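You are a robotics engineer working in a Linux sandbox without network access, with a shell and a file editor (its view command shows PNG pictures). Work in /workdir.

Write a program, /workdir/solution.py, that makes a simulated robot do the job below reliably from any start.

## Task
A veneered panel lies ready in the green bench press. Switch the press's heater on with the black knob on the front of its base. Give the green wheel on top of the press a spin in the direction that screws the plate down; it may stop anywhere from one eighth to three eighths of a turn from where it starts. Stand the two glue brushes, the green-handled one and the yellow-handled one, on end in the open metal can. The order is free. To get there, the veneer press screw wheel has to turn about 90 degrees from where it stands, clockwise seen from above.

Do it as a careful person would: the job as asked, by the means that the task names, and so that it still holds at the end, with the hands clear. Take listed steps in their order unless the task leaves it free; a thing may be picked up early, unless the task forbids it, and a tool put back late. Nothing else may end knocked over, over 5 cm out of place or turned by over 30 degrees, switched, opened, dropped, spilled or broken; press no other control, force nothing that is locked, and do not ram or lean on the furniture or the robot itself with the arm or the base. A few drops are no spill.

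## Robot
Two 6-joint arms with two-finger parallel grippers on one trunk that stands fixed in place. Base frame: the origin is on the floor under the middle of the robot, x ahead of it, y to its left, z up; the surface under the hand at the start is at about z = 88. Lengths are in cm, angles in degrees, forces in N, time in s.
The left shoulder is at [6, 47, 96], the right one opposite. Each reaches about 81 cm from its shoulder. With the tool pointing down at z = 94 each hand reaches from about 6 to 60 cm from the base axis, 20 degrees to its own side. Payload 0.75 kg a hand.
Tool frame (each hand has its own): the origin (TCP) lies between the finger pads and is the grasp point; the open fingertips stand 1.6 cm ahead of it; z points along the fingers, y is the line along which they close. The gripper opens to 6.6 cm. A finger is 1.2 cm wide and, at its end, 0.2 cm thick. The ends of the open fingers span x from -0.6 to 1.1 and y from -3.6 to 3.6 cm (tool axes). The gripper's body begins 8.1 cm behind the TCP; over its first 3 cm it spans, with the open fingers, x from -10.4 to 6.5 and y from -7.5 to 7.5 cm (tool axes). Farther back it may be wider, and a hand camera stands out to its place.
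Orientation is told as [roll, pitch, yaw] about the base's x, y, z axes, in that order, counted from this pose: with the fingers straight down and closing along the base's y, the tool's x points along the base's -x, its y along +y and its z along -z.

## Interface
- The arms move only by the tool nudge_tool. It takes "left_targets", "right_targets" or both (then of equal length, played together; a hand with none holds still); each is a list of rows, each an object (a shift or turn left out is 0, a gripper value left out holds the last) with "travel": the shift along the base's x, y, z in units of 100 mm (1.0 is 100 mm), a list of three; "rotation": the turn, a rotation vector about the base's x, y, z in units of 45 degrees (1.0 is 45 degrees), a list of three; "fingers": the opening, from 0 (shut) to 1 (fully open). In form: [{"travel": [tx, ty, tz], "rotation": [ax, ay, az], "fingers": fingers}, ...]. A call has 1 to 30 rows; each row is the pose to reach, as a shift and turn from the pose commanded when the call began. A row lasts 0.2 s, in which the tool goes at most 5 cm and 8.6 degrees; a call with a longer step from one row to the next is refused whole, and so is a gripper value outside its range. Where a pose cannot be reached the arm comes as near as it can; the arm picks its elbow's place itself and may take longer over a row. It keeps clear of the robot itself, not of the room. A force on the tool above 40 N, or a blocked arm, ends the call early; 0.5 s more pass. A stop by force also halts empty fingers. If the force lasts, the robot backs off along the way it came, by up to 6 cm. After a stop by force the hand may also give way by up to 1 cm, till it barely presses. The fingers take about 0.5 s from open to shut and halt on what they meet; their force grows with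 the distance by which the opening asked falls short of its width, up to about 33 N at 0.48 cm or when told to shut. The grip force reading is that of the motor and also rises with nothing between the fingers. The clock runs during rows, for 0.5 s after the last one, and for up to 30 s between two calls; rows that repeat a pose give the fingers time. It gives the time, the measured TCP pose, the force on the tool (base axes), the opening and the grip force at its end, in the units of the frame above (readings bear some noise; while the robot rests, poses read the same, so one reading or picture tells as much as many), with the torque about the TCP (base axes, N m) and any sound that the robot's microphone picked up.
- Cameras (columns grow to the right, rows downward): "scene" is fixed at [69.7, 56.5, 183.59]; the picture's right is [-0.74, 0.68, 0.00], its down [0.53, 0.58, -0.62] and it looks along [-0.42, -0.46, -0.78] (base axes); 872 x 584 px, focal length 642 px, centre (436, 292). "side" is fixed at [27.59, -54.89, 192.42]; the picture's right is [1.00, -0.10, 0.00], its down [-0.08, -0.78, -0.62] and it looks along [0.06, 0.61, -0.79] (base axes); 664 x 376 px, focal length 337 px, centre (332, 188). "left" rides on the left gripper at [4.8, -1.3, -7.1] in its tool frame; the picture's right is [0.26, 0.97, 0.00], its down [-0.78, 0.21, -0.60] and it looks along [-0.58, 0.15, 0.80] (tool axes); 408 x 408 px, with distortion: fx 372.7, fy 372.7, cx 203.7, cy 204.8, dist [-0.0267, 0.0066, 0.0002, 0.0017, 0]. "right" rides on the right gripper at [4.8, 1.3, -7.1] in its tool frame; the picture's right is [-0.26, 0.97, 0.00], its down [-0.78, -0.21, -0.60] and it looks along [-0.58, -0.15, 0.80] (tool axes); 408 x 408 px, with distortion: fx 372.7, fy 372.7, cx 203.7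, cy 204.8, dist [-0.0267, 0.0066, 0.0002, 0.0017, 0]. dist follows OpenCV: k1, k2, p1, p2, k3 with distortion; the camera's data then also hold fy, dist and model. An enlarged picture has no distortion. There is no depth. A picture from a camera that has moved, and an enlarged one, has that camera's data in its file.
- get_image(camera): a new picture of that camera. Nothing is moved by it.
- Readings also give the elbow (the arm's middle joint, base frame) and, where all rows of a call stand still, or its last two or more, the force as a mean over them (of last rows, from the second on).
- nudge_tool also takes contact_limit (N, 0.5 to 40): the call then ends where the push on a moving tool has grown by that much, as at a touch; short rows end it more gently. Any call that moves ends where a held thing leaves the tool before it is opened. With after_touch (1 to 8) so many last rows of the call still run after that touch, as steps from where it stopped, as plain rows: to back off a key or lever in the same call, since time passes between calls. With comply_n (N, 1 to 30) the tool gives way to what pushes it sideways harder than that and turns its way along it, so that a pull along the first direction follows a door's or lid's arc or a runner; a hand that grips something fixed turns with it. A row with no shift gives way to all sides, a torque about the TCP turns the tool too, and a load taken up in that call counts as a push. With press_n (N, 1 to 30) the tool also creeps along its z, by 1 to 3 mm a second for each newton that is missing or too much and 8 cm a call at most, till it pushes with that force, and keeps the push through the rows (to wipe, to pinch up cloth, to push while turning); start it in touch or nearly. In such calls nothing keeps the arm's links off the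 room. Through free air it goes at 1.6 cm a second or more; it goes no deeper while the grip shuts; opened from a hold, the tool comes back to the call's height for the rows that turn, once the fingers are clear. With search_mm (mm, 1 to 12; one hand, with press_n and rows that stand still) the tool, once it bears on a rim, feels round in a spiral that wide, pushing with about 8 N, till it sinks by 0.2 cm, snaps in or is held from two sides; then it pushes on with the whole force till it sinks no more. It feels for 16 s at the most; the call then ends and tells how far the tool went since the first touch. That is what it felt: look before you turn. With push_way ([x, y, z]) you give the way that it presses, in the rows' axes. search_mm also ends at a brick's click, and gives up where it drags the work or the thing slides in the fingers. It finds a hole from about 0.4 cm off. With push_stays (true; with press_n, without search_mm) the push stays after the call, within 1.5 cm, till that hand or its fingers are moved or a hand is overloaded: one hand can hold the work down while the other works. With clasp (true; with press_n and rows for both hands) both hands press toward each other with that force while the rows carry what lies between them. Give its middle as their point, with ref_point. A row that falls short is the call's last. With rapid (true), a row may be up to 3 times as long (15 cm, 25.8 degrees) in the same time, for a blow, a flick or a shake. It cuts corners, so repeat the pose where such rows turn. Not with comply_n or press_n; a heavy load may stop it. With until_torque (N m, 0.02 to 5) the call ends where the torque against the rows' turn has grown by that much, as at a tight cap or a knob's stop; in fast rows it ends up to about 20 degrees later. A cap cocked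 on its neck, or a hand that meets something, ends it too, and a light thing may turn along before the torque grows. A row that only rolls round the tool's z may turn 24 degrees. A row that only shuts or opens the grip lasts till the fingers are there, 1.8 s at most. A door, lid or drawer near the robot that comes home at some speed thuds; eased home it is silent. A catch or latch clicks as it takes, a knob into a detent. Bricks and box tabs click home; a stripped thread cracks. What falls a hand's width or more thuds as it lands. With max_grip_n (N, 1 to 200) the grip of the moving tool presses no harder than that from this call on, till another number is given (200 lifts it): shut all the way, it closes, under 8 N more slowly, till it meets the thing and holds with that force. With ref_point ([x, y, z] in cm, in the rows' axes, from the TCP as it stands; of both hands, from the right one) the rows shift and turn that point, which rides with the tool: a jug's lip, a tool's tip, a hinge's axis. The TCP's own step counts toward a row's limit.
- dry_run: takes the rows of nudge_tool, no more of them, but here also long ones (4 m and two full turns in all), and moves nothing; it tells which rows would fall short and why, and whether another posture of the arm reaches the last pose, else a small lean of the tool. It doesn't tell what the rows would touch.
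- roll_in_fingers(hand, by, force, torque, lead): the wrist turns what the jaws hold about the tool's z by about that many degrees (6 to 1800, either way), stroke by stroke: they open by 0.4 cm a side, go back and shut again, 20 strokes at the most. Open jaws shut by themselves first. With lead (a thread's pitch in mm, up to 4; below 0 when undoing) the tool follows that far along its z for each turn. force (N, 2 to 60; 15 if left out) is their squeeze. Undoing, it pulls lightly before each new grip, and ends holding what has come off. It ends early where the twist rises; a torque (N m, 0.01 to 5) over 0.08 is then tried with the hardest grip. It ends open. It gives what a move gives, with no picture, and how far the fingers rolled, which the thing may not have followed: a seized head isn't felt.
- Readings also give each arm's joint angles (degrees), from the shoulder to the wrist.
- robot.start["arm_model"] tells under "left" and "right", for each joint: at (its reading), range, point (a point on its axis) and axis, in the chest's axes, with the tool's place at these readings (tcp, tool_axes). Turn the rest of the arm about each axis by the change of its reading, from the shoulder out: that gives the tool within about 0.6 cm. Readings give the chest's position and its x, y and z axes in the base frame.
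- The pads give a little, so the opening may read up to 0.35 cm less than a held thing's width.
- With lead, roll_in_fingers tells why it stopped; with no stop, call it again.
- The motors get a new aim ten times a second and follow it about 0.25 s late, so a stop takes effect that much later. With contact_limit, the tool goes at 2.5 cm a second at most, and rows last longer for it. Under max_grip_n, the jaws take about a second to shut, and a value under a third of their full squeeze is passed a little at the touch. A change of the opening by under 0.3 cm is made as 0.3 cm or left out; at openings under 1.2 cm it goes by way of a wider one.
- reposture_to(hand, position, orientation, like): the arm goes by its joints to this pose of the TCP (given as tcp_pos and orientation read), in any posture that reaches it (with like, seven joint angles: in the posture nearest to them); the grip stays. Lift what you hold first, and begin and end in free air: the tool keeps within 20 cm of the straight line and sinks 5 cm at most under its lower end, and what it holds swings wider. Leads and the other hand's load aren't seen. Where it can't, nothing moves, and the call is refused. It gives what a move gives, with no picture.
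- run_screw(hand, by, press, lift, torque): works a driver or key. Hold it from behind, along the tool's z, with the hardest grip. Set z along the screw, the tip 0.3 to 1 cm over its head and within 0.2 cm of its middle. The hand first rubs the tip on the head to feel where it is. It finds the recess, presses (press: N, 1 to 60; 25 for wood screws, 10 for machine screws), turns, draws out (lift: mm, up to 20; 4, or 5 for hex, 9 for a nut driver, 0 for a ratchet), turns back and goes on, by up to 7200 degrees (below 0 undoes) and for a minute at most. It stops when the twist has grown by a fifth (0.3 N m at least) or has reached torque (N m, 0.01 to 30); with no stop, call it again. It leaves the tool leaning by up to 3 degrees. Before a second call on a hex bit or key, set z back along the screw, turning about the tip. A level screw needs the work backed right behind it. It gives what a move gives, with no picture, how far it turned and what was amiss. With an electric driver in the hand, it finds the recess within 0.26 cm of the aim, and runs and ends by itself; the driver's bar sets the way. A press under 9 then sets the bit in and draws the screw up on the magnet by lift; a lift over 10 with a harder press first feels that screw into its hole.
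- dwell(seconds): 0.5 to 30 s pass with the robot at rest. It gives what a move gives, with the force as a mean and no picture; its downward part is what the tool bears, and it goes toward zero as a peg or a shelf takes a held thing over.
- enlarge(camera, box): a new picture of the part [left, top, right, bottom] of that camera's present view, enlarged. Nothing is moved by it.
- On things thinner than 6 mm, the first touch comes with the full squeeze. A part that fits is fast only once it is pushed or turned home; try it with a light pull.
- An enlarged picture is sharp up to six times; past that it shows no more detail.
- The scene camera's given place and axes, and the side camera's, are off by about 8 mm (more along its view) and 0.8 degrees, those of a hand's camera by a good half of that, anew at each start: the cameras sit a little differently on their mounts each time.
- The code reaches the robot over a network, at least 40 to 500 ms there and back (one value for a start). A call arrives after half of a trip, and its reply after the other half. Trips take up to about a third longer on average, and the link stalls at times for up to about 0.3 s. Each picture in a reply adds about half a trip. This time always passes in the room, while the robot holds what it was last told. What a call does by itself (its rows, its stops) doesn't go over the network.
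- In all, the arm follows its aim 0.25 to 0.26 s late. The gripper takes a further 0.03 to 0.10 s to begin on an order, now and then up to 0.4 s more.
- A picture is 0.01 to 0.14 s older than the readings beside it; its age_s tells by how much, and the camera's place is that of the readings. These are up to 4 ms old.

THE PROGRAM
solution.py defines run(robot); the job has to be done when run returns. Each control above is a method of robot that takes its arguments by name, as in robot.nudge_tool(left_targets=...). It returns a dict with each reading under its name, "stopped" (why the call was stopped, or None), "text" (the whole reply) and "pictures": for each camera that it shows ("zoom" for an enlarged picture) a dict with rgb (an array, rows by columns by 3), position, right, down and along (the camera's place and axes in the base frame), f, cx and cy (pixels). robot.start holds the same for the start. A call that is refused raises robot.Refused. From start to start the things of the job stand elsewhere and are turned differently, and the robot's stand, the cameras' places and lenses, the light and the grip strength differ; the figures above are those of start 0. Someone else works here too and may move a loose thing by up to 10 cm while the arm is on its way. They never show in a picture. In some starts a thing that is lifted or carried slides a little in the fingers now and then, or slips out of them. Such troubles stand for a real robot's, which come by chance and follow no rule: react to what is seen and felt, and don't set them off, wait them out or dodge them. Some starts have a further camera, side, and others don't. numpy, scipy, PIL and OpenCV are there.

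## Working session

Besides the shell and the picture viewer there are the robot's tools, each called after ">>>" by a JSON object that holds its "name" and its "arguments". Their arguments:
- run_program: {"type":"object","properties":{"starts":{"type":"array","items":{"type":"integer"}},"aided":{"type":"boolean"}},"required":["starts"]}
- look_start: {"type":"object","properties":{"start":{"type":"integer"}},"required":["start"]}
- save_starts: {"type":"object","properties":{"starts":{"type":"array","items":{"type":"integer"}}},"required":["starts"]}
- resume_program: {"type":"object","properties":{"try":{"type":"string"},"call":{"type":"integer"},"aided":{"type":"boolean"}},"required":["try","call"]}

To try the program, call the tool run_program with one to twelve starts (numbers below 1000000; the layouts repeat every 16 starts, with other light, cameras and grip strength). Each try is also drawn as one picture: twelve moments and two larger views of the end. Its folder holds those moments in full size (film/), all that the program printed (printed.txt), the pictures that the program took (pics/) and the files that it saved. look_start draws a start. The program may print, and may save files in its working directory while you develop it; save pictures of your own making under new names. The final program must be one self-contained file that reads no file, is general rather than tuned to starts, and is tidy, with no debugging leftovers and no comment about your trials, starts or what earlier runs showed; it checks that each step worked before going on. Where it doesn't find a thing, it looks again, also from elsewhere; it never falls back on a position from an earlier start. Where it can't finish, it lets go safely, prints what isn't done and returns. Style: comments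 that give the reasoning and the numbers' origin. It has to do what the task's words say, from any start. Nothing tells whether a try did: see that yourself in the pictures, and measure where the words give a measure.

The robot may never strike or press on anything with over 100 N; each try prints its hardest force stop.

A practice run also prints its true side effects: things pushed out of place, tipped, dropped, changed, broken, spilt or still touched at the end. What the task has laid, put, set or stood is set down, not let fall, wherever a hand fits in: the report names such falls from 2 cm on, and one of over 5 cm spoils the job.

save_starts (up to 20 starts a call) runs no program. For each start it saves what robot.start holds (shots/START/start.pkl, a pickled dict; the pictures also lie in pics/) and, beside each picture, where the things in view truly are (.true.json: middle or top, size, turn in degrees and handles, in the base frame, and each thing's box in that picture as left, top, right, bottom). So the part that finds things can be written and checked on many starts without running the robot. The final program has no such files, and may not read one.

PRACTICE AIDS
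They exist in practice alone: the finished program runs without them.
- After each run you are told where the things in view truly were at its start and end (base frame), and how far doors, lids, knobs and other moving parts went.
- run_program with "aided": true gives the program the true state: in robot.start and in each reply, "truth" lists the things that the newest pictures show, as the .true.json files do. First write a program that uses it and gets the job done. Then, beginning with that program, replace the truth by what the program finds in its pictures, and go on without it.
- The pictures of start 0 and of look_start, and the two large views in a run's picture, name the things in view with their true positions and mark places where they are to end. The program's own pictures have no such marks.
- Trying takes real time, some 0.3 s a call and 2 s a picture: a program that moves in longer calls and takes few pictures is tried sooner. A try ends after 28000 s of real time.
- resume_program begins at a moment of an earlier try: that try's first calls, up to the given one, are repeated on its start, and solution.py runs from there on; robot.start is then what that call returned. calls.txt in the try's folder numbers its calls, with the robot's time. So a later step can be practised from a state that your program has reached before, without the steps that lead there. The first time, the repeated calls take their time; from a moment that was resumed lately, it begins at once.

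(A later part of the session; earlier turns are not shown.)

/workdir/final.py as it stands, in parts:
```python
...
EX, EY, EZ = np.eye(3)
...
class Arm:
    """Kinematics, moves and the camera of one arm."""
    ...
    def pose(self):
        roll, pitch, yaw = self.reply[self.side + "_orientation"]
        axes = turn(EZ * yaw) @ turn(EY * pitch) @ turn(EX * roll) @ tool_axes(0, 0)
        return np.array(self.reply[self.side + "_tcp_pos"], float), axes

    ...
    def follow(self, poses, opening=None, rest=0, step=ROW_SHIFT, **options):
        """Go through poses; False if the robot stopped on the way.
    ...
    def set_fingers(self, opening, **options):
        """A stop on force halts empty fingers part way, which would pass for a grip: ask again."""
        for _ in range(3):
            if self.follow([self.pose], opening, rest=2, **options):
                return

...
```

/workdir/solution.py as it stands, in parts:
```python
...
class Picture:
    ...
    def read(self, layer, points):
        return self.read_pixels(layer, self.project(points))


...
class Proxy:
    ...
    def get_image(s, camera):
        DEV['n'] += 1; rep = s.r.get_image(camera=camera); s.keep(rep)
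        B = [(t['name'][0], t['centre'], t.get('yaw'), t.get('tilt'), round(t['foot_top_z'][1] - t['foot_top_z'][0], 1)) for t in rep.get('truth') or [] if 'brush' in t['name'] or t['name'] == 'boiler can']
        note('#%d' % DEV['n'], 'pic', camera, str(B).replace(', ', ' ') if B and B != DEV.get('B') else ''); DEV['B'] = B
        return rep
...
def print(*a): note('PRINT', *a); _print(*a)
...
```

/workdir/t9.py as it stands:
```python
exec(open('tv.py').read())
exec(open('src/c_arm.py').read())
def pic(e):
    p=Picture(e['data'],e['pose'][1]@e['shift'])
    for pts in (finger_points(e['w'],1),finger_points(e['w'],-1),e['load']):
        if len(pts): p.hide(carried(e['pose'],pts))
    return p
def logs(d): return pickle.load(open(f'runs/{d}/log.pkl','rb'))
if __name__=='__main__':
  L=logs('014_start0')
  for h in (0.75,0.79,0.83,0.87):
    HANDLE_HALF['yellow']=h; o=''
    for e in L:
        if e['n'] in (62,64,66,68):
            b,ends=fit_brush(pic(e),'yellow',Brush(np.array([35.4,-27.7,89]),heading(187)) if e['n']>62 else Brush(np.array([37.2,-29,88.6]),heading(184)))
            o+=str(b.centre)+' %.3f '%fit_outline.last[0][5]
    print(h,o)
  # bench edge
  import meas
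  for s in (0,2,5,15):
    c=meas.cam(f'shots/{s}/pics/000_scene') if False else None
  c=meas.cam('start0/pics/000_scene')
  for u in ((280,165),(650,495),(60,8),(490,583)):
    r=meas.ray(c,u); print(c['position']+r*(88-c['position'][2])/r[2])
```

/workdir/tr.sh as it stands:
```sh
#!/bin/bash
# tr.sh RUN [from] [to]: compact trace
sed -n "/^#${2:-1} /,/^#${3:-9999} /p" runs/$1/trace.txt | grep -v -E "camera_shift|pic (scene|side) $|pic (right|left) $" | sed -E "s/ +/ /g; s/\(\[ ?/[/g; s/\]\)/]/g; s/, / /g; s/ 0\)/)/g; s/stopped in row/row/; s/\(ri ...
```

>>> {"name": "run_program", "arguments": {"starts": [97,98,103,111,116,120,122,124], "aided": true}}

```text
start 97: the program ran to its end; ended at 304 s after 163 calls; force stops 0; side effects: none; picture: runs/020_start97/film.png
truly, at the start (base frame, cm): veneer press heater switch middle [56.8, 36.0, 91.6], turned to -0.0 degrees (shut 0.0, open 90.0); veneer press screw wheel middle [72.7, 23.0, 122.3], turned to 0.0 degrees (shut 0.0, open 1800.0); glue brush middle [46.8, -18.6, 88.6], turned 13.0 degrees; boiler can middle [48.0, 0.4, 93.5], turned -1.0 degrees; hide glue brush middle [52.8, -30.4, 88.6], turned 178.0 degrees; glue rag middle [45.3, -44.7, 88.3], its own corners [[36.9, -52.5, 88.4], [52.6, -53.0, 88.3], [53.4, -37.3, 88.3], [37.7, -36.8, 88.4]], 100% lying open
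truly, at the end (base frame, cm): veneer press heater switch middle [56.8, 36.0, 91.6], turned to 88.3 degrees (shut 0.0, open 90.0); veneer press screw wheel middle [73.0, 23.3, 122.3], turned to 80.2 degrees (shut 0.0, open 1800.0); glue brush middle [45.6, -1.2, 96.5], turned 67.0 degrees; boiler can middle [48.0, 0.4, 93.5], turned -1.0 degrees; hide glue brush middle [48.9, 4.7, 98.1], turned 115.0 degrees; glue rag middle [45.3, -44.7, 88.3], its own corners [[36.9, -52.5, 88.4], [52.6, -53.0, 88.3], [53.4, -37.3, 88.3], [37.7, -36.8, 88.4]], 100% lying open
truly, parts that move: veneer press heater switch turns from 0 (shut) to 90 (open) degrees: -0 at the start, -0 to 88.3 on the way, 88.3 at the end; veneer press screw wheel turns from 0 (shut) to 1800 (open) degrees: 0 at the start, 0 to 80.2 on the way, 80.2 at the end; veneer press platen slides from 0 (shut) to 40 (open) mm: 0 at the start, 0 to 1.8 on the way, 1.8 at the end
Trouble in standing the green brush in the can: stopped in row 7 (right hand): the held thing left the tool; the commanded pose is now the measured one
The whole job is done.

start 98: the program ran to its end; ended at 231 s after 131 calls; force stops 0; side effects: none; picture: runs/020_start98/film.png
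truly, at the start (base frame, cm): veneer press heater switch middle [56.8, 36.0, 91.6], turned to -0.0 degrees (shut 0.0, open 90.0); veneer press screw wheel middle [72.7, 23.0, 122.3], turned to 0.0 degrees (shut 0.0, open 1800.0); glue brush middle [49.5, -16.2, 88.6], turned 153.0 degrees; boiler can middle [47.4, -0.9, 93.5], turned -84.0 degrees; hide glue brush middle [53.1, -27.0, 88.6], turned 178.0 degrees; glue rag middle [45.3, -44.7, 88.3], its own corners [[36.9, -52.5, 88.4], [52.6, -53.0, 88.3], [53.4, -37.3, 88.3], [37.7, -36.8, 88.4]], 100% lying open
truly, at the end (base frame, cm): veneer press heater switch middle [56.8, 36.0, 91.6], turned to 90.0 degrees (shut 0.0, open 90.0); veneer press screw wheel middle [73.0, 23.3, 122.3], turned to 85.2 degrees (shut 0.0, open 1800.0); glue brush middle [43.0, -0.3, 98.0], turned -170.0 degrees; boiler can middle [47.4, -0.9, 93.5], turned -84.0 degrees; hide glue brush middle [51.9, -1.9, 98.2], turned -30.0 degrees; glue rag middle [45.3, -44.7, 88.3], its own corners [[36.9, -52.5, 88.4], [52.6, -53.0, 88.3], [53.4, -37.3, 88.3], [37.7, -36.8, 88.4]], 100% lying open
truly, parts that move: veneer press heater switch turns from 0 (shut) to 90 (open) degrees: -0 at the start, -0 to 90 on the way, 90 at the end; veneer press screw wheel turns from 0 (shut) to 1800 (open) degrees: 0 at the start, 0 to 85.2 on the way, 85.2 at the end; veneer press platen slides from 0 (shut) to 40 (open) mm: 0 at the start, 0 to 1.9 on the way, 1.9 at the end; brad tacker safety nose slides from 0 (shut) to 4 (open) mm: -0 at the start, -0 to -0 on the way, -0 at the end
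The whole job is done.

start 103: the program ran to its end; ended at 265 s after 166 calls; force stops 1, the hardest at 40 N; side effects: none; picture: runs/020_start103/film.png
truly, at the start (base frame, cm): veneer press heater switch middle [56.8, 36.0, 91.6], turned to -0.0 degrees (shut 0.0, open 90.0); veneer press screw wheel middle [72.7, 23.0, 122.3], turned to 0.0 degrees (shut 0.0, open 1800.0); glue brush middle [55.3, -19.0, 88.6], turned 0.0 degrees; boiler can middle [42.8, -1.7, 93.5], turned 55.0 degrees; hide glue brush middle [58.7, -28.1, 88.6], turned -169.0 degrees; glue rag middle [45.3, -44.7, 88.3], its own corners [[36.9, -52.5, 88.4], [52.6, -53.0, 88.3], [53.4, -37.3, 88.3], [37.7, -36.8, 88.4]], 100% lying open
truly, at the end (base frame, cm): veneer press heater switch middle [56.8, 36.0, 91.6], turned to 89.9 degrees (shut 0.0, open 90.0); veneer press screw wheel middle [72.9, 23.3, 122.3], turned to 66.1 degrees (shut 0.0, open 1800.0); glue brush middle [40.2, -3.9, 98.1], turned 18.0 degrees; boiler can middle [44.2, -1.9, 93.5], turned 60.0 degrees; hide glue brush middle [48.6, -2.4, 98.2], turned -15.0 degrees; glue rag middle [45.3, -44.7, 88.3], its own corners [[36.9, -52.5, 88.4], [52.6, -53.0, 88.3], [53.4, -37.3, 88.3], [37.7, -36.8, 88.4]], 100% lying open
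truly, parts that move: veneer press heater switch turns from 0 (shut) to 90 (open) degrees: -0 at the start, -0 to 89.9 on the way, 89.9 at the end; veneer press screw wheel turns from 0 (shut) to 1800 (open) degrees: 0 at the start, 0 to 71.9 on the way, 66.1 at the end; veneer press platen slides from 0 (shut) to 40 (open) mm: 0 at the start, 0 to 1.6 on the way, 1.5 at the end; brad tacker trigger slides from 0 (shut) to 4 (open) mm: -0 at the start, -0 to -0 on the way, -0 at the end
Trouble in turning the wheel: it has turned by 53 degrees
Trouble in standing the green brush in the can: it does not lie where it was seen
The whole job is done.

start 111: the program ran to its end; ended at 327 s after 184 calls; force stops 2, the hardest at 40 N; side effects: none; picture: runs/020_start111/film.png
truly, at the start (base frame, cm): veneer press heater switch middle [46.8, 31.0, 91.6], turned to -0.0 degrees (shut 0.0, open 90.0); veneer press screw wheel middle [62.7, 18.0, 122.3], turned to 0.0 degrees (shut 0.0, open 1800.0); glue brush middle [31.6, -23.4, 88.6], turned -161.0 degrees; boiler can middle [34.0, -9.9, 93.5], turned 109.0 degrees; hide glue brush middle [37.2, -33.6, 88.6], turned 11.0 degrees; glue rag middle [35.3, -49.7, 88.3], its own corners [[26.9, -57.5, 88.4], [42.6, -58.0, 88.3], [43.4, -42.3, 88.3], [27.7, -41.8, 88.4]], 100% lying open; brad tacker trigger middle [60.8, -72.0, 104.3], slid to -0.0 (shut 0.0, open 0.4); tack cloth middle [36.2, 68.3, 80.3], its own corners [[28.6, 58.9, 80.4], [45.2, 60.7, 80.4], [43.6, 77.3, 80.3], [27.0, 75.5, 80.4]], 100% lying open
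truly, at the end (base frame, cm): veneer press heater switch middle [46.8, 31.0, 91.6], turned to 90.0 degrees (shut 0.0, open 90.0); veneer press screw wheel middle [63.0, 18.3, 122.3], turned to 88.8 degrees (shut 0.0, open 1800.0); glue brush middle [29.1, -11.2, 98.1], turned -155.0 degrees; boiler can middle [33.3, -9.8, 93.5], turned 114.0 degrees; hide glue brush middle [36.9, -6.9, 98.1], turned -158.0 degrees; glue rag middle [35.3, -49.7, 88.3], its own corners [[26.9, -57.5, 88.4], [42.6, -58.0, 88.3], [43.4, -42.3, 88.3], [27.7, -41.8, 88.4]], 100% lying open; brad tacker trigger middle [60.8, -72.0, 104.3], slid to -0.0 (shut 0.0, open 0.4); tack cloth middle [36.2, 68.3, 80.3], its own corners [[28.6, 58.9, 80.4], [45.2, 60.7, 80.4], [43.6, 77.3, 80.3], [27.0, 75.5, 80.4]], 100% lying open
truly, parts that move: veneer press heater switch turns from 0 (shut) to 90 (open) degrees: -0 at the start, -0 to 90 on the way, 90 at the end; veneer press screw wheel turns from 0 (shut) to 1800 (open) degrees: 0 at the start, 0 to 88.8 on the way, 88.8 at the end; brad tacker trigger slides from 0 (shut) to 4 (open) mm: -0 at the start, -0 to -0 on the way, -0 at the end; veneer press platen slides from 0 (shut) to 40 (open) mm: 0 at the start, 0 to 2 on the way, 2 at the end; clamp cupboard door turns from 0 (shut) to 100 (open) degrees: 0 at the start, 0 to 0 on the way, 0 at the end; brad tacker safety nose slides from 0 (shut) to 4 (open) mm: -0 at the start, -0 to -0 on the way, -0 at the end
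Trouble in standing the green brush in the can: stopped in row 9 (right hand): the held thing left the tool; the commanded pose is now the measured one
Trouble in standing the yellow brush in the can: stopped in row 6 (right hand): the held thing left the tool; the commanded pose is now the measured one
The whole job is done.

start 116: the program ran to its end; ended at 201 s after 129 calls; force stops 0; side effects: none; picture: runs/020_start116/film.png
truly, at the start (base frame, cm): veneer press heater switch middle [46.8, 36.0, 91.6], turned to -0.0 degrees (shut 0.0, open 90.0); veneer press screw wheel middle [62.7, 23.0, 122.3], turned to 0.0 degrees (shut 0.0, open 1800.0); glue brush middle [45.3, -19.0, 88.6], turned 0.0 degrees; boiler can middle [35.7, -8.0, 93.5], turned 169.0 degrees; hide glue brush middle [38.7, -24.4, 88.6], turned 171.0 degrees; glue rag middle [35.3, -44.7, 88.3], its own corners [[26.9, -52.5, 88.4], [42.6, -53.0, 88.3], [43.4, -37.3, 88.3], [27.7, -36.8, 88.4]], 100% lying open; brad tacker trigger middle [60.8, -67.0, 104.3], slid to -0.0 (shut 0.0, open 0.4); veneer press platen middle [63.0, 23.0, 103.2], slid to 0.0 (shut 0.0, open 4.0); brad tacker safety nose middle [57.6, -67.0, 89.1], slid to -0.0 (shut 0.0, open 0.4); tack cloth middle [36.2, 73.3, 80.3], its own corners [[28.6, 63.9, 80.4], [45.2, 65.7, 80.4], [43.6, 82.3, 80.3], [27.0, 80.5, 80.4]], 100% lying open; sander battery middle [41.0, -88.0, 101.0], turned -90.0 degrees; laid-up veneer panel middle [63.0, 23.0, 97.4], turned 0.0 degrees; palm sander button middle [36.0, -88.0, 97.8], slid to -0.0 (shut 0.0, open 0.4)
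truly, at the end (base frame, cm): veneer press heater switch middle [46.8, 36.0, 91.6], turned to 88.7 degrees (shut 0.0, open 90.0); veneer press screw wheel middle [63.0, 23.3, 122.3], turned to 86.0 degrees (shut 0.0, open 1800.0); glue brush middle [35.2, -3.3, 97.9], turned 104.0 degrees; boiler can middle [35.2, -7.6, 93.5], turned 173.0 degrees; hide glue brush middle [31.0, -8.5, 98.1], turned -146.0 degrees; glue rag middle [35.3, -44.7, 88.3], its own corners [[26.9, -52.5, 88.4], [42.6, -53.0, 88.3], [43.4, -37.3, 88.3], [27.7, -36.8, 88.4]], 100% lying open; brad tacker trigger middle [60.8, -67.0, 104.3], slid to -0.0 (shut 0.0, open 0.4); veneer press platen middle [63.0, 23.0, 103.0], slid to 0.19 (shut 0.0, open 4.0); brad tacker safety nose middle [57.6, -67.0, 89.1], slid to -0.0 (shut 0.0, open 0.4); sander battery middle [41.0, -88.0, 101.0], turned -90.0 degrees
truly, parts that move: veneer press heater switch turns from 0 (shut) to 90 (open) degrees: -0 at the start, -0 to 88.7 on the way, 88.7 at the end; veneer press screw wheel turns from 0 (shut) to 1800 (open) degrees: 0 at the start, 0 to 86 on the way, 86 at the end; brad tacker trigger slides from 0 (shut) to 4 (open) mm: -0 at the start, -0 to -0 on the way, -0 at the end; veneer press platen slides from 0 (shut) to 40 (open) mm: 0 at the start, 0 to 1.9 on the way, 1.9 at the end; brad tacker safety nose slides from 0 (shut) to 4 (open) mm: -0 at the start, -0 to -0 on the way, -0 at the end; palm sander button slides from 0 (shut) to 4 (open) mm: -0 at the start, -0 to -0 on the way, -0 at the end; knob drawer slides from 0 (shut) to 306 (open) mm: 0 at the start, 0 to 0 on the way, 0 at the end; glide drawer slides from 0 (shut) to 306 (open) mm: 0 at the start, 0 to 0 on the way, 0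 at the end
The whole job is done.

start 120: the program ran to its end; ended at 225 s after 135 calls; force stops 0; side effects: none; picture: runs/020_start120/film.png
truly, at the start (base frame, cm): veneer press heater switch middle [56.8, 36.0, 91.6], turned to -0.0 degrees (shut 0.0, open 90.0); veneer press screw wheel middle [72.7, 23.0, 122.3], turned to 0.0 degrees (shut 0.0, open 1800.0); glue brush middle [48.0, -24.6, 88.6], turned -180.0 degrees; boiler can middle [43.8, -14.6, 93.5], turned -80.0 degrees; hide glue brush middle [58.3, -36.9, 88.6], turned -93.0 degrees; glue rag middle [45.3, -44.7, 88.3], its own corners [[36.9, -52.5, 88.4], [52.6, -53.0, 88.3], [53.4, -37.3, 88.3], [37.7, -36.8, 88.4]], 100% lying open
truly, at the end (base frame, cm): veneer press heater switch middle [56.8, 36.0, 91.6], turned to 90.0 degrees (shut 0.0, open 90.0); veneer press screw wheel middle [73.0, 23.3, 122.3], turned to 87.8 degrees (shut 0.0, open 1800.0); glue brush middle [42.9, -10.0, 98.1], turned -78.0 degrees; boiler can middle [43.8, -14.6, 93.5], turned -80.0 degrees; hide glue brush middle [48.1, -13.3, 98.2], turned -6.0 degrees; glue rag middle [45.3, -44.7, 88.3], its own corners [[36.9, -52.5, 88.4], [52.6, -53.0, 88.3], [53.4, -37.3, 88.3], [37.7, -36.8, 88.4]], 100% lying open
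truly, parts that move: veneer press heater switch turns from 0 (shut) to 90 (open) degrees: -0 at the start, -0 to 90 on the way, 90 at the end; veneer press screw wheel turns from 0 (shut) to 1800 (open) degrees: 0 at the start, 0 to 87.8 on the way, 87.8 at the end; veneer press platen slides from 0 (shut) to 40 (open) mm: 0 at the start, 0 to 2 on the way, 2 at the end; brad tacker trigger slides from 0 (shut) to 4 (open) mm: -0 at the start, -0 to -0 on the way, -0 at the end; flat battery release key slides from 0 (shut) to 4 (open) mm: -0 at the start, -0 to -0 on the way, -0 at the end; palm sander pad turns from 0 (shut) to 360 (open) degrees: -0 at the start, -0 to -0 on the way, -0 at the end
The whole job is done.

start 122: the program ran to its end; ended at 223 s after 129 calls; force stops 0; side effects: none; picture: runs/020_start122/film.png
truly, at the start (base frame, cm): veneer press heater switch middle [56.8, 36.0, 91.6], turned to -0.0 degrees (shut 0.0, open 90.0); veneer press screw wheel middle [72.7, 23.0, 122.3], turned to 0.0 degrees (shut 0.0, open 1800.0); glue brush middle [44.3, -16.8, 88.6], turned -95.0 degrees; boiler can middle [53.8, -11.4, 93.5], turned 92.0 degrees; hide glue brush middle [44.7, -30.1, 88.6], turned -2.0 degrees; glue rag middle [45.3, -44.7, 88.3], its own corners [[36.9, -52.5, 88.4], [52.6, -53.0, 88.3], [53.4, -37.3, 88.3], [37.7, -36.8, 88.4]], 100% lying open
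truly, at the end (base frame, cm): veneer press heater switch middle [56.8, 36.0, 91.6], turned to 90.0 degrees (shut 0.0, open 90.0); veneer press screw wheel middle [73.0, 23.3, 122.3], turned to 92.1 degrees (shut 0.0, open 1800.0); glue brush middle [57.4, -13.1, 98.1], turned -23.0 degrees; boiler can middle [53.2, -11.4, 93.5], turned 87.0 degrees; hide glue brush middle [49.0, -10.1, 98.0], turned -6.0 degrees; glue rag middle [45.3, -44.7, 88.3], its own corners [[36.9, -52.5, 88.4], [52.6, -53.0, 88.3], [53.4, -37.3, 88.3], [37.7, -36.8, 88.4]], 100% lying open
truly, parts that move: veneer press heater switch turns from 0 (shut) to 90 (open) degrees: -0 at the start, -0 to 90 on the way, 90 at the end; veneer press screw wheel turns from 0 (shut) to 1800 (open) degrees: 0 at the start, 0 to 92.1 on the way, 92.1 at the end; veneer press platen slides from 0 (shut) to 40 (open) mm: 0 at the start, 0 to 2 on the way, 2 at the end
The whole job is done.

start 124: the program ran to its end; ended at 240 s after 128 calls; force stops 0; side effects: none; picture: runs/020_start124/film.png
truly, at the start (base frame, cm): veneer press heater switch middle [51.8, 36.0, 91.6], turned to -0.0 degrees (shut 0.0, open 90.0); veneer press screw wheel middle [67.7, 23.0, 122.3], turned to 0.0 degrees (shut 0.0, open 1800.0); glue brush middle [55.2, -31.2, 88.6], turned -83.0 degrees; boiler can middle [39.5, -9.6, 93.5], turned -180.0 degrees; hide glue brush middle [41.5, -24.9, 88.6], turned 174.0 degrees; glue rag middle [40.3, -44.7, 88.3], its own corners [[31.9, -52.5, 88.4], [47.6, -53.0, 88.3], [48.4, -37.3, 88.3], [32.7, -36.8, 88.4]], 100% lying open; brad tacker trigger middle [65.8, -67.0, 104.3], slid to -0.0 (shut 0.0, open 0.4)
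truly, at the end (base frame, cm): veneer press heater switch middle [51.8, 36.0, 91.6], turned to 90.0 degrees (shut 0.0, open 90.0); veneer press screw wheel middle [68.0, 23.3, 122.3], turned to 90.3 degrees (shut 0.0, open 1800.0); glue brush middle [42.3, -6.9, 98.1], turned 66.0 degrees; boiler can middle [38.8, -9.6, 93.5], turned -176.0 degrees; hide glue brush middle [34.3, -10.4, 98.1], turned -161.0 degrees; glue rag middle [40.3, -44.7, 88.3], its own corners [[31.9, -52.5, 88.4], [47.6, -53.0, 88.3], [48.4, -37.3, 88.3], [32.7, -36.8, 88.4]], 100% lying open; brad tacker trigger middle [65.8, -67.0, 104.3], slid to -0.0 (shut 0.0, open 0.4)
truly, parts that move: veneer press heater switch turns from 0 (shut) to 90 (open) degrees: -0 at the start, -0 to 90 on the way, 90 at the end; veneer press screw wheel turns from 0 (shut) to 1800 (open) degrees: 0 at the start, 0 to 90.3 on the way, 90.3 at the end; brad tacker trigger slides from 0 (shut) to 4 (open) mm: -0 at the start, -0 to -0 on the way, -0 at the end; veneer press platen slides from 0 (shut) to 40 (open) mm: 0 at the start, 0 to 2 on the way, 2 at the end; knob drawer slides from 0 (shut) to 306 (open) mm: 0 at the start, 0 to 0 on the way, 0 at the end; glide drawer slides from 0 (shut) to 306 (open) mm: 0 at the start, 0 to 0 on the way, 0 at the end; brad tacker safety nose slides from 0 (shut) to 4 (open) mm: -0 at the start, -0 to -0 on the way, -0 at the end; clamp cupboard door turns from 0 (shut) to 100 (open) degrees: 0 at the start, 0 to 0 on the way, 0 at the end
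The whole job is done.
```

```bash
cd /workdir && for r in 020_start111 020_start97 019_start96; do echo == $r; grep -E "^#[0-9]+ (unload|set_fingers|feel_down|pick_brush|travel) r|plan_grip" $r 2>/dev/null; grep -E "^#[0-9]+ [a-z_]+ r |plan_grip" runs/$r/trace.txt | grep -B5 -E "STOP" | sed -E "s/ +/ /g; s/ q \[[^]]*\]//; s/stopped in row/row/; s/\(right hand\): //" | cut -c1-125; grep plan_grip runs/$r/trace.txt | cut -c16-60; done; python3 t22.py 020 | cut -c1-105
```

```text
== 020_start111
#56 unload r t94 n1 p [ 26.99 -25.48 89.59] F [-2 -3 4] w 5.00 
#57 set_fingers r t96 n3 p [ 27. -25.58 89.61] F [ 0 -3 3] w 2.61 
#58 feel_down r t98 n8 p [ 27. -25.57 89.61] F [-2 -3 12] w 2.61 press_n=6 
#59 unload r t99 n1 p [ 27. -25.58 89.6 ] F [-3 -5 2] w 2.61 
#60 set_fingers r t101 n3 p [ 26.98 -25.57 89.61] F [-2 -2 3] w 1.49 
#61 pick_brush r t104 n9 p [ 27.11 -25.82 101.85] F [ 0 -1 0] w 0.00 STOP row 9 the held thing left the tool; the commanded p
--
#78 settle r t137 n2 p [ 22.17 -27.72 91.8 ] F [-2 -3 -9] w 5.00 
#79 feel_down r t139 n8 p [ 22.37 -27.3 90.89] F [-1 1 8] w 5.00 press_n=6 
#80 feel_down r t141 n8 p [ 22.36 -27.32 89.7 ] F [-1 2 8] w 5.00 press_n=6 
#81 feel_down r t144 n8 p [ 22.4 -27.31 89.68] F [-11 -5 27] w 5.06 press_n=6 
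#83 unload r t145 n1 p [ 22.37 -27.32 89.66] F [-9 -5 17] w 5.06 
#84 set_fingers r t146 n3 p [ 22.44 -27.51 89.66] F [-4 4 1] w 3.74 STOP row 1 the force on the tool passed its limit at 40 N
#85 set_fingers r t148 n3 p [ 22.49 -27.51 89.69] F [4 3 0] w 2.65 
#86 feel_down r t150 n8 p [ 22.57 -27.44 89.64] F [-2 -1 8] w 2.65 press_n=6 
#87 unload r t151 n1 p [ 22.57 -27.45 89.63] F [-4 0 2] w 2.61 
#88 set_fingers r t152 n3 p [ 22.6 -27.59 89.63] F [-3 2 -1] w 1.76 STOP row 1 the force on the tool passed its limit at 40 N
--
#128 unload r t222 n1 p [ 33.42 -34.73 89.63] F [ 0 -1 -4] w 4.99 
#129 set_fingers r t224 n3 p [ 33.35 -34.72 89.62] F [ 1 -1 -2] w 2.59 
#130 feel_down r t226 n8 p [ 33.51 -34.71 89.62] F [0 1 6] w 2.59 press_n=6 
#131 unload r t227 n1 p [ 33.48 -34.73 89.62] F [-1 -3 -2] w 2.59 
#132 set_fingers r t228 n3 p [ 33.41 -34.74 89.62] F [-2 -2 1] w 1.69 
#133 pick_brush r t231 n9 p [ 32.94 -34.94 96.83] F [-2 1 0] w 0.00 STOP row 6 the held thing left the tool; the commanded po
Grip(sign=1, length=14.5, tilt=20, lean=0, sl
Grip(sign=1, length=14.5, tilt=30, lean=0, sl
Grip(sign=-1, length=14.5, tilt=20, lean=0, s
Grip(sign=-1, length=14.5, tilt=20, lean=0, s
== 020_start97
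#58 unload r t99 n1 p [ 41.51 -18.74 90.08] F [-6 -7 2] w 5.00 
#59 set_fingers r t100 n3 p [ 41.43 -18.69 90.05] F [-3 -3 4] w 2.60 
#60 feel_down r t103 n8 p [ 41.44 -18.69 90.04] F [-4 -2 8] w 2.60 press_n=6 
#61 unload r t104 n1 p [ 41.42 -18.7 90.04] F [-4 -4 0] w 2.60 
#62 set_fingers r t106 n3 p [ 41.34 -18.7 90.04] F [-5 -5 0] w 1.50 
#63 pick_brush r t108 n9 p [ 41.42 -18.73 98.22] F [4 3 2] w 0.00 STOP row 7 the held thing left the tool; the commanded pose
Grip(sign=-1, length=14.5, tilt=20, lean=0, s
Grip(sign=-1, length=14.5, tilt=20, lean=0, s
Grip(sign=1, length=14.5, tilt=20, lean=0, sl
== 019_start96
#107 unload r t155 n1 p [ 38.13 -31.81 89.84] F [-3 0 3] w 4.99 
#108 set_fingers r t156 n3 p [ 38.12 -31.89 89.82] F [ 1 -1 4] w 2.59 
#109 feel_down r t159 n8 p [ 38.19 -31.83 89.78] F [-1 1 11] w 2.59 press_n=6 
#110 unload r t160 n1 p [ 38.18 -31.83 89.78] F [-2 0 3] w 2.57 
#111 set_fingers r t161 n3 p [ 38.18 -31.94 89.77] F [ 0 -2 0] w 1.72 
#112 pick_brush r t163 n9 p [ 37.64 -31.93 95.81] F [3 3 4] w 0.00 STOP row 6 the held thing left the tool; the commanded pos
Grip(sign=-1, length=14.5, tilt=30, lean=0, s
Grip(sign=-1, length=14.5, tilt=20, lean=0, s
Grip(sign=-1, length=14.5, tilt=20, lean=0, s
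Grip(sign=-1, length=14.5, tilt=20, lean=0, s
start103 g ('-1', '14.5', '20') 19.0 az 110 side 90 out 4.3 fwd -0.7 push 0.2 tilt 92 yaw-az -79 -> z 98.
start103 y ('1', '14.5', '20') 20 az 82 side -90 out 6.0 fwd 0.1 push 1.6 tilt 91 yaw-az -99 -> z 98.2 q 
start111 g ('1', '14.5', '30') 30 az 113 side 90 out 5.0 fwd 0.7 push 0.7 tilt 90 yaw-az 92 -> z 98.1 q [
start111 y ('-1', '14.5', '20') 20 az 114 side -90 out 4.1 fwd 1.1 push 0.0 tilt 91 yaw-az 83 -> z 98.1 q
start116 g ('1', '14.5', '10') 10 az 114 side -45 out 4.9 fwd 0.7 push 0.7 tilt 78 yaw-az -23 -> z 97.9 q
start116 y ('1', '14.5', '20') 20 az 114 side 90 out 5.1 fwd 1.6 push 1.0 tilt 88 yaw-az 86 -> z 98.1 q [
start120 g ('-1', '14.5', '10') 8.0 az 100 side 0 out 4.5 fwd 0.1 push 0.0 tilt 82 yaw-az -167 -> z 98.1 
start120 y ('1', '14.5', '20') 20 az 100 side -90 out 4.1 fwd 0.5 push 0.0 tilt 93 yaw-az -111 -> z 98.2 
start122 g ('1', '14.5', '20') 20 az 69 side -90 out 3.7 fwd 0.8 push 0.0 tilt 87 yaw-az -65 -> z 98.1 q 
start122 y ('-1', '14.5', '30') 35.0 az 82 side 90 out 4.9 fwd 0.9 push 0.6 tilt 88 yaw-az -95 -> z 98.0 
start124 g ('1', '14.5', '20') 20 az 108 side -90 out 4.3 fwd 0.3 push 0.0 tilt 86 yaw-az -67 -> z 98.1 q
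start124 y ('1', '14.5', '20') 20 az 109 side 90 out 5.1 fwd 0.9 push 0.7 tilt 89 yaw-az 89 -> z 98.1 q [
start97 g ('-1', '14.5', '20') 18.0 az 93 side 90 out 2.2 fwd -0.8 push 0.0 tilt 97 yaw-az -50 -> z 96.2 
start97 y ('1', '14.5', '20') 20 az 27 side 90 out 2.7 fwd 3.5 push 0.0 tilt 85 yaw-az 52 -> z 98.1 q [ 6
start98 g ('1', '14.5', '20') 20 az 93 side 89 out 4.1 fwd 0.6 push 0.0 tilt 92 yaw-az 102 -> z 98.0 q [3
start98 y ('1', '14.5', '20') 20 az 68 side -90 out 4.6 fwd 0.7 push 0.0 tilt 92 yaw-az -100 -> z 98.2 q 
```

```bash
cd /workdir && W=175 ./tr.sh 020_start103 5 32 | grep -v -E "crank_azimuth|find_plate|pointer"
```

```text
#5 travel l t5 n13 p [ 53.51 26.17 129.05] F [-13 8 -12] w 6.60 q [26 -1 70 -8 44 8] 
 find_crank -> [ 67.39 23.38 120.19]| x [-5.47] on 27/27
#7 approach_crank l t7 n4 p [ 61.22 25.39 126.51] F [ 1 -2 8] w 6.60 q [22 8 71 -4 21 4] 
 find_crank -> [ 67.28 24.45 121.1 ]| x [-5.08] on 25/26
 approach_crank -> [ 67.28 24.45 121.1 ]
#9 crank_stroke l t9 n4 p [ 67.03 24.34 124.78] F [-20 7 -9] w 6.60 q [21 20 62 -3 15 3] 
#10 set_fingers l t14 n3 p [ 67.49 25.06 125.03] F [-9 7 0] w 1.59 q [20 20 61 -2 15 2] max_grip_n=10 
#11 crank_stroke l t20 n29 p [ 70.86 30.59 125.23] F [16 0 11] w 1.50 q [ 11 25 53 32 21 -30] STOP row 24 (left hand): the force on the tool passed its limit at 40 N (the read
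#12 set_fingers l t21 n3 p [ 70.84 30.88 125.49] F [12 3 7] w 6.58 q [ 11 25 53 31 21 -29] max_grip_n=200 
#13 crank_stroke l t23 n4 p [ 69.53 30.99 126.7 ] F [20 -3 5] w 6.60 q [ 11 22 53 28 24 -26] 
#14 crank_stroke l t25 n7 p [ 57.98 35.36 130.98] F [10 -2 4] w 6.60 q [ 9 3 64 16 45 -15] 
 wheel_state -> ((133.88584653957096) (52.552733517706386))
PRINT Trouble in turning the wheel: it has turned by 53 degrees
#17 set_fingers l t27 n3 p [ 57.9 35.42 130.82] F [14 -2 10] w 6.60 q [ 9 2 64 15 46 -15] max_grip_n=200 
#18 withdraw l t29 n6 p [ 50.86 37.91 135.86] F [ 6 -4 0] w 6.60 q [ 6 -7 64 17 55 -15] 
 wheel_state -> ((133.8582204594952) (52.580359597782135))
 plan_crank -> (5 -20)
#21 travel l t32 n4 p [ 54.42 32.25 131.35] F [2 2 8] w 6.60 q [15 -3 70 6 44 -7] 
 find_crank -> [ 69.93 27.94 120.5 ]| x [-4.56] on 14/14
#23 approach_crank l t34 n5 p [ 64.04 29.91 125.31] F [-17 2 -9] w 6.60 q [ 15 11 68 12 25 -13] 
 find_crank -> None| x [-3.12] on 18/30
 approach_crank -> [ 69.37 28.15 120.8 ]
#25 crank_stroke l t35 n4 p [ 69.21 28.52 125.29] F [-21 3 -8] w 6.60 q [ 15 21 58 18 16 -17] 
#26 set_fingers l t41 n3 p [ 69.43 29.05 125.54] F [-6 3 1] w 1.52 q [ 14 22 58 19 16 -18] max_grip_n=10 
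#27 crank_stroke l t47 n29 p [ 74.03 30.91 125.6 ] F [-30 9 -4] w 1.33 q [ 11 34 38 21 24 -20] 
#28 set_fingers l t49 n3 p [ 73.98 30.06 125.3 ] F [-18 4 -4] w 6.58 q [ 12 34 37 21 24 -20] max_grip_n=200 
#29 crank_stroke l t50 n4 p [ 73.18 30.08 125.29] F [31 -4 10] w 6.60 q [ 12 33 39 21 27 -20] 
#30 crank_stroke l t52 n7 p [ 61.5 33.91 129.96] F [20 -4 12] w 6.60 q [ 10 10 56 14 45 -14] 
```

```bash
cd /workdir && cat final.py > solution.py && cat >> solution.py <<'E'

def run(robot):
    arm = Arm(robot, "right")
    p0, ax = arm.pose
    def show():
        rep = robot.get_image(camera="right")
        print(arm.pose[0].round(1), arm.opening, [(t['name'][0], t['centre'], t.get('tilt'), t['foot_top_z']) for t in rep['truth'] if 'brush' in t['name'] and np.hypot(*(np.array(t['centre'])-p0)[:2])<8])
    show()
    for h in (3, 5, 7, 9, 11, 13):
        ok = arm.follow([(p0 + h * EZ, ax)], step=1.5)
        show()
        if not ok: break
E
sed -n 59,61p runs/020_start111/calls.txt
```

```text
59 99.1 s nudge_tool
60 100.7 s nudge_tool
61 104.0 s nudge_tool
```

>>> {"name": "resume_program", "arguments": {"try": "020_start111", "call": 60, "aided": true}}

```text
start 111: the program crashed; ended at 101 s after 0 calls; force stops 0; side effects: glue brush is still touched; picture: runs/021_start111/film.png
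truly, at the start (base frame, cm): veneer press heater switch middle [46.8, 31.0, 91.6], turned to -0.0 degrees (shut 0.0, open 90.0); veneer press screw wheel middle [62.7, 18.0, 122.3], turned to 0.0 degrees (shut 0.0, open 1800.0); glue brush middle [31.6, -23.4, 88.6], turned -161.0 degrees; boiler can middle [34.0, -9.9, 93.5], turned 109.0 degrees; hide glue brush middle [37.2, -33.6, 88.6], turned 11.0 degrees; glue rag middle [35.3, -49.7, 88.3], its own corners [[26.9, -57.5, 88.4], [42.6, -58.0, 88.3], [43.4, -42.3, 88.3], [27.7, -41.8, 88.4]], 100% lying open; brad tacker trigger middle [60.8, -72.0, 104.3], slid to -0.0 (shut 0.0, open 0.4); tack cloth middle [36.2, 68.3, 80.3], its own corners [[28.6, 58.9, 80.4], [45.2, 60.7, 80.4], [43.6, 77.3, 80.3], [27.0, 75.5, 80.4]], 100% lying open
truly, at the end (base frame, cm): veneer press heater switch middle [46.8, 31.0, 91.6], turned to 90.0 degrees (shut 0.0, open 90.0); veneer press screw wheel middle [63.0, 18.3, 122.3], turned to 88.8 degrees (shut 0.0, open 1800.0); glue brush middle [31.6, -23.2, 88.6], turned -162.0 degrees; boiler can middle [34.0, -9.9, 93.5], turned 109.0 degrees; hide glue brush middle [37.2, -33.6, 88.6], turned 11.0 degrees; glue rag middle [35.3, -49.7, 88.3], its own corners [[26.9, -57.5, 88.4], [42.6, -58.0, 88.3], [43.4, -42.3, 88.3], [27.7, -41.8, 88.4]], 100% lying open; tack cloth middle [36.2, 68.3, 80.3], its own corners [[28.6, 58.9, 80.4], [45.2, 60.7, 80.4], [43.6, 77.3, 80.3], [27.0, 75.5, 80.4]], 100% lying open
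truly, parts that move: veneer press heater switch turns from 0 (shut) to 90 (open) degrees: -0 at the start, -0 to 90 on the way, 90 at the end; veneer press screw wheel turns from 0 (shut) to 1800 (open) degrees: 0 at the start, 0 to 88.8 on the way, 88.8 at the end; brad tacker trigger slides from 0 (shut) to 4 (open) mm: -0 at the start, -0 to -0 on the way, -0 at the end; veneer press platen slides from 0 (shut) to 40 (open) mm: 0 at the start, 0 to 2 on the way, 2 at the end
Traceback (most recent call last):
  File "solution.py", line 1527, in run
    arm = Arm(robot, "right")
  File "solution.py", line 622, in __init__
    self.finger_views = [(Picture(robot.start["pictures"][side]), self.pose)]
                                  ~~~~~~~~~~~~~~~~~~~~~~~^^^^^^
KeyError: 'right'
```

```bash
cd /workdir && python3 - <<'E'
s=open('solution.py').read()
s=s.replace('''    arm = Arm(robot, "right")
    p0, ax''','''    robot.start["pictures"] = robot.get_image(camera="right")["pictures"]
    arm = Arm(robot, "right")
    p0, ax''')
open('solution.py','w').write(s)
E
```

```text
(no output)
```

>>> {"name": "resume_program", "arguments": {"try": "020_start111", "call": 60, "aided": true}}

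```text
start 111: the program ran to its end; ended at 106 s after 6 calls; force stops 0; side effects: none; picture: runs/022_start111/film.png
truly, at the start (base frame, cm): veneer press heater switch middle [46.8, 31.0, 91.6], turned to -0.0 degrees (shut 0.0, open 90.0); veneer press screw wheel middle [62.7, 18.0, 122.3], turned to 0.0 degrees (shut 0.0, open 1800.0); glue brush middle [31.6, -23.4, 88.6], turned -161.0 degrees; boiler can middle [34.0, -9.9, 93.5], turned 109.0 degrees; hide glue brush middle [37.2, -33.6, 88.6], turned 11.0 degrees; glue rag middle [35.3, -49.7, 88.3], its own corners [[26.9, -57.5, 88.4], [42.6, -58.0, 88.3], [43.4, -42.3, 88.3], [27.7, -41.8, 88.4]], 100% lying open; brad tacker trigger middle [60.8, -72.0, 104.3], slid to -0.0 (shut 0.0, open 0.4); tack cloth middle [36.2, 68.3, 80.3], its own corners [[28.6, 58.9, 80.4], [45.2, 60.7, 80.4], [43.6, 77.3, 80.3], [27.0, 75.5, 80.4]], 100% lying open
truly, at the end (base frame, cm): veneer press heater switch middle [46.8, 31.0, 91.6], turned to 90.0 degrees (shut 0.0, open 90.0); veneer press screw wheel middle [63.0, 18.3, 122.3], turned to 88.8 degrees (shut 0.0, open 1800.0); glue brush middle [31.1, -23.3, 88.6], turned -163.0 degrees; boiler can middle [34.0, -9.9, 93.5], turned 109.0 degrees; hide glue brush middle [37.2, -33.6, 88.6], turned 11.0 degrees; glue rag middle [35.3, -49.7, 88.3], its own corners [[26.9, -57.5, 88.4], [42.6, -58.0, 88.3], [43.4, -42.3, 88.3], [27.7, -41.8, 88.4]], 100% lying open; tack cloth middle [36.2, 68.3, 80.3], its own corners [[28.6, 58.9, 80.4], [45.2, 60.7, 80.4], [43.6, 77.3, 80.3], [27.0, 75.5, 80.4]], 100% lying open
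truly, parts that move: veneer press heater switch turns from 0 (shut) to 90 (open) degrees: -0 at the start, -0 to 90 on the way, 90 at the end; veneer press screw wheel turns from 0 (shut) to 1800 (open) degrees: 0 at the start, 0 to 88.8 on the way, 88.8 at the end; brad tacker trigger slides from 0 (shut) to 4 (open) mm: -0 at the start, -0 to -0 on the way, -0 at the end
[ 27.  -25.6  89.6] 1.49 [('g', [31.6, -23.2, 88.6], 1, [88.0, 89.3])]
[ 26.7 -25.9  91.6] 1.48 [('g', [31.3, -23.7, 90.6], 1, [89.8, 91.3])]
[ 27.2 -25.2  94.7] 0.0 [('g', [31.1, -23.3, 88.6], 0, [88.0, 89.2])]
```

```bash
cd /workdir && cat final.py > solution.py && cat >> solution.py <<'E'

def run(robot):
    robot.start["pictures"] = robot.get_image(camera="right")["pictures"]
    arm = Arm(robot, "right")
    p0, ax = arm.pose
    def show():
        rep = robot.get_image(camera="right")
        print(arm.reply['clock'], arm.pose[0].round(1), arm.opening, arm.reply['right_finger_force'], [(t['centre'], t.get('tilt')) for t in rep['truth'] if 'brush' in t['name'] and np.hypot(*(np.array(t['centre'])-p0)[:2])<8])
    arm.set_fingers(0)
    show()
    for h in (2, 2, 2, 2, 2, 2, 3, 4, 5, 7, 9, 13):
        ok = arm.follow([(p0 + h * EZ, ax)], step=1.5)
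        show()
        if not ok: break
E
```

```text
(no output)
```

>>> {"name": "resume_program", "arguments": {"try": "020_start111", "call": 58, "aided": true}}

```text
start 111: the program ran to its end; ended at 120 s after 27 calls; force stops 0; side effects: none; picture: runs/023_start111/film.png
truly, at the start (base frame, cm): veneer press heater switch middle [46.8, 31.0, 91.6], turned to -0.0 degrees (shut 0.0, open 90.0); veneer press screw wheel middle [62.7, 18.0, 122.3], turned to 0.0 degrees (shut 0.0, open 1800.0); glue brush middle [31.6, -23.4, 88.6], turned -161.0 degrees; boiler can middle [34.0, -9.9, 93.5], turned 109.0 degrees; hide glue brush middle [37.2, -33.6, 88.6], turned 11.0 degrees; glue rag middle [35.3, -49.7, 88.3], its own corners [[26.9, -57.5, 88.4], [42.6, -58.0, 88.3], [43.4, -42.3, 88.3], [27.7, -41.8, 88.4]], 100% lying open; brad tacker trigger middle [60.8, -72.0, 104.3], slid to -0.0 (shut 0.0, open 0.4); tack cloth middle [36.2, 68.3, 80.3], its own corners [[28.6, 58.9, 80.4], [45.2, 60.7, 80.4], [43.6, 77.3, 80.3], [27.0, 75.5, 80.4]], 100% lying open
truly, at the end (base frame, cm): veneer press heater switch middle [46.8, 31.0, 91.6], turned to 90.0 degrees (shut 0.0, open 90.0); veneer press screw wheel middle [63.0, 18.3, 122.3], turned to 88.8 degrees (shut 0.0, open 1800.0); glue brush middle [28.6, -24.5, 88.6], turned -162.0 degrees; boiler can middle [34.0, -9.9, 93.5], turned 109.0 degrees; hide glue brush middle [37.2, -33.6, 88.6], turned 11.0 degrees; glue rag middle [35.3, -49.7, 88.3], its own corners [[26.9, -57.5, 88.4], [42.6, -58.0, 88.3], [43.4, -42.3, 88.3], [27.7, -41.8, 88.4]], 100% lying open; tack cloth middle [36.2, 68.3, 80.3], its own corners [[28.6, 58.9, 80.4], [45.2, 60.7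, 80.4], [43.6, 77.3, 80.3], [27.0, 75.5, 80.4]], 100% lying open
truly, parts that move: veneer press heater switch turns from 0 (shut) to 90 (open) degrees: -0 at the start, -0 to 90 on the way, 90 at the end; veneer press screw wheel turns from 0 (shut) to 1800 (open) degrees: 0 at the start, 0 to 88.8 on the way, 88.8 at the end; brad tacker trigger slides from 0 (shut) to 4 (open) mm: -0 at the start, -0 to -0 on the way, -0 at the end; veneer press platen slides from 0 (shut) to 40 (open) mm: 0 at the start, 0 to 2 on the way, 2 at the end
100.2 [ 27.1 -25.5  89.6] 1.49 33.1 [([31.6, -23.1, 88.7], 0)]
101.8 [ 26.7 -25.8  90.3] 1.48 32.9 [([31.3, -23.5, 89.3], 2)]
103.2 [ 27.  -25.6  91.5] 1.48 33.1 [([31.6, -23.3, 90.6], 0)]
104.6 [ 27.  -25.5  91.8] 1.48 32.9 [([31.6, -23.2, 90.9], 0)]
106.2 [ 27.  -25.4  91.8] 1.48 33.2 [([31.7, -23.1, 91.0], 1)]
107.6 [ 27.  -25.4  91.8] 1.48 32.6 [([31.7, -23.1, 91.0], 1)]
109.1 [ 27.1 -25.5  91.9] 1.48 33.0 [([31.7, -23.2, 91.0], 0)]
110.5 [ 26.8 -25.9  91.8] 1.48 33.4 [([31.5, -23.7, 91.0], 1)]
112.1 [ 26.9 -25.6  93.6] 1.48 33.1 [([31.6, -23.3, 92.8], 0)]
113.5 [ 27.  -25.6  94.8] 1.48 32.8 [([31.8, -23.4, 93.9], 0)]
115.1 [ 27.1 -25.6  96.6] 1.48 32.6 [([31.9, -23.3, 95.8], 0)]
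116.7 [ 27.1 -25.5  98.6] 1.48 32.4 [([31.8, -23.4, 97.8], 1)]
119.0 [ 27.1 -25.4 102.6] 0.0 24.7 [([28.6, -24.5, 88.6], 0)]
```

```bash
cd /workdir && for d in runs/020_start*; do echo -n "${d#runs/020_start}: "; grep camera_shift $d/trace.txt | sed 's/.*-> //' | tr '\n' ' ' | tr -s ' '; echo; done; for d in runs/020_start*; do echo -n "${d#runs/020_start} "; grep -E "^#[0-9]+ (crank_stroke|set_fingers) l|approach_crank ->" $d/trace.txt | sed -n '1,7p' | sed -E "s/ +/ /g; s/^#[0-9]+ (crank_stroke|set_fingers) l t[0-9]+ n[0-9]+ p//; s/max_grip_n=[0-9]+//; s/ approach_crank ->//; s/ q \[ ?-?[0-9]+ -?[0-9]+ ([0-9]+)[^]]*\]/ e\1/; s/F \[ ?(-?[0-9]+)[^]]*\]/F\1/; s/STOP.*/STOP/; s/([0-9]\.[0-9])[0-9]/\1/g" | awk 'NR!=2 && NR!=5' | tr -d '\n'; echo; done
```

```text
103: [-0.18 -0.14 -0.66] [-0.02 -0.21 -0.35] [-0.21 -0.12 -0.66] [-0.21 -0.12 -0.66] [-0.02 -0.22 -0.36] [-0.04 -0.22 -0.34] 
111: [ 0.06 -0.03 0.6 ] [ 0.41 0.7 -0.57] [ 0.04 -0.04 0.6 ] [ 0.02 -0.03 0.64] [ 0.42 0.71 -0.58] [ 0.39 0.72 -0.56] 
116: [-0.68 -0.1 0.59] [-0.41 -0.19 0.3 ] [-0.69 -0.09 0.6 ] [-0.74 -0.05 0.68] [-0.42 -0.19 0.29] [-0.41 -0.18 0.25] 
120: [-0.45 -0.36 0.01] [ 0.19 0.03 -0.13] [-0.48 -0.34 -0.03] [-0.48 -0.33 -0.02] [ 0.2 0.01 -0.14] [ 0.19 0. -0.13] 
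122: [ 0.35 -0.44 -0.02] [-0.2 -0.25 -0.04] [ 0.38 -0.42 -0.02] [ 0.37 -0.42 -0. ] [-0.21 -0.24 -0.05] [-0.22 -0.23 -0.05] 
124: [-0.07 0.05 -0.09] [0.24 0.39 0.13] [-0.11 0.07 -0.04] [-0.13 0.06 -0.01] [0.27 0.39 0.13] [0.26 0.39 0.15] 
97: [ 0.54 -0.17 -0.07] [-0.75 -0.18 0.39] [ 0.54 -0.17 -0.09] [ 0.53 -0.17 -0.08] [-0.71 -0.2 0.36] [-0.78 -0.18 0.37] 
98: [-0.33 0.11 0.52] [-0.86 -0.28 0.56] [-0.34 0.12 0.53] [-0.34 0.12 0.55] [-0.86 -0.27 0.56] [-0.87 -0.27 0.55] 
103  [ 67.2 24.4 121.1 ] [ 67.4 25.0 125.0] F-9 w 1.5 e61   [ 70.8 30.5 125.2] F16 w 1.5 e53 STOP [ 69.5 30.9 126.7 ] F20 w 6.6 e53  [ 57.9 35.3 130.9] F10 w 6.6 e64 
111  [ 55.8 17.7 122.8] [ 55.6 17.8 127.5] F-6 w 1.5 e68   [ 63.2 24.4 126.8] F-22 w 1.4 e58  [ 62.6 25.5 127.1 ] F0 w 6.5 e58  [ 51.4 29.9 131.7] F6 w 6.5 e60 
116  [ 56.1 23.0 122.3] [ 56.2 23.1 126.9] F-1 w 1.5 e76   [ 63.3 30.0 126.5 ] F-19 w 1.4 e65  [ 62.6 30.5 126.9] F1 w 6.6 e64  [ 51.1 34.8 131.6 ] F9 w 6.6 e66 
120  [ 66.0 22.4 122.4] [ 65.8 22.4 127.3 ] F-10 w 1.5 e58   [ 73.0 29.0 126.7] F-32 w 1.4 e36  [ 72.5 30.0 127.0] F33 w 6.5 e35  [ 60.9 34.4 131.5] F14 w 6.5 e52 
122  [ 65.8 22.4 122.8 ] [ 65.7 22.1 127.4] F-17 w 1.5 e58   [ 73.1 29.0 127.0] F-34 w 1.6 e33  [ 72.7 30.5 127.3] F34 w 6.5 e34  [ 61.2 34.7 131.7] F24 w 6.5 e50 
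124  [ 61.1 22.6 122.5] [ 60.9 22.6 127.2] F-16 w 1.5 e63   [ 68.3 29.6 126.8] F-26 w 1.4 e45  [ 68.0 30.9 126.7] F2 w 6.6 e44  [ 56.3 35.3 131.8] F18 w 6.6 e52 
97  [ 66.9 23.3 122.4] [ 66.8 23.4 126.9] F-12 w 1.4 e57   [ 73.4 30.0 126.8] F-29 w 1.2 e33  [ 73.1 30.8 126.5] F14 w 6.6 e33  [ 61.2 35.0 131.4] F18 w 6.6 e53 
98  [ 65.9 23.1 122.7] [ 65.9 23.3 127.4] F-1 w 1.4 e59   [ 73.2 30.3 127.0] F-30 w 1.3 e34  [ 72.7 30.7 127.0] F24 w 6.5 e34  [ 60.9 34.9 131.7 ] F23 w 6.5 e52 
```

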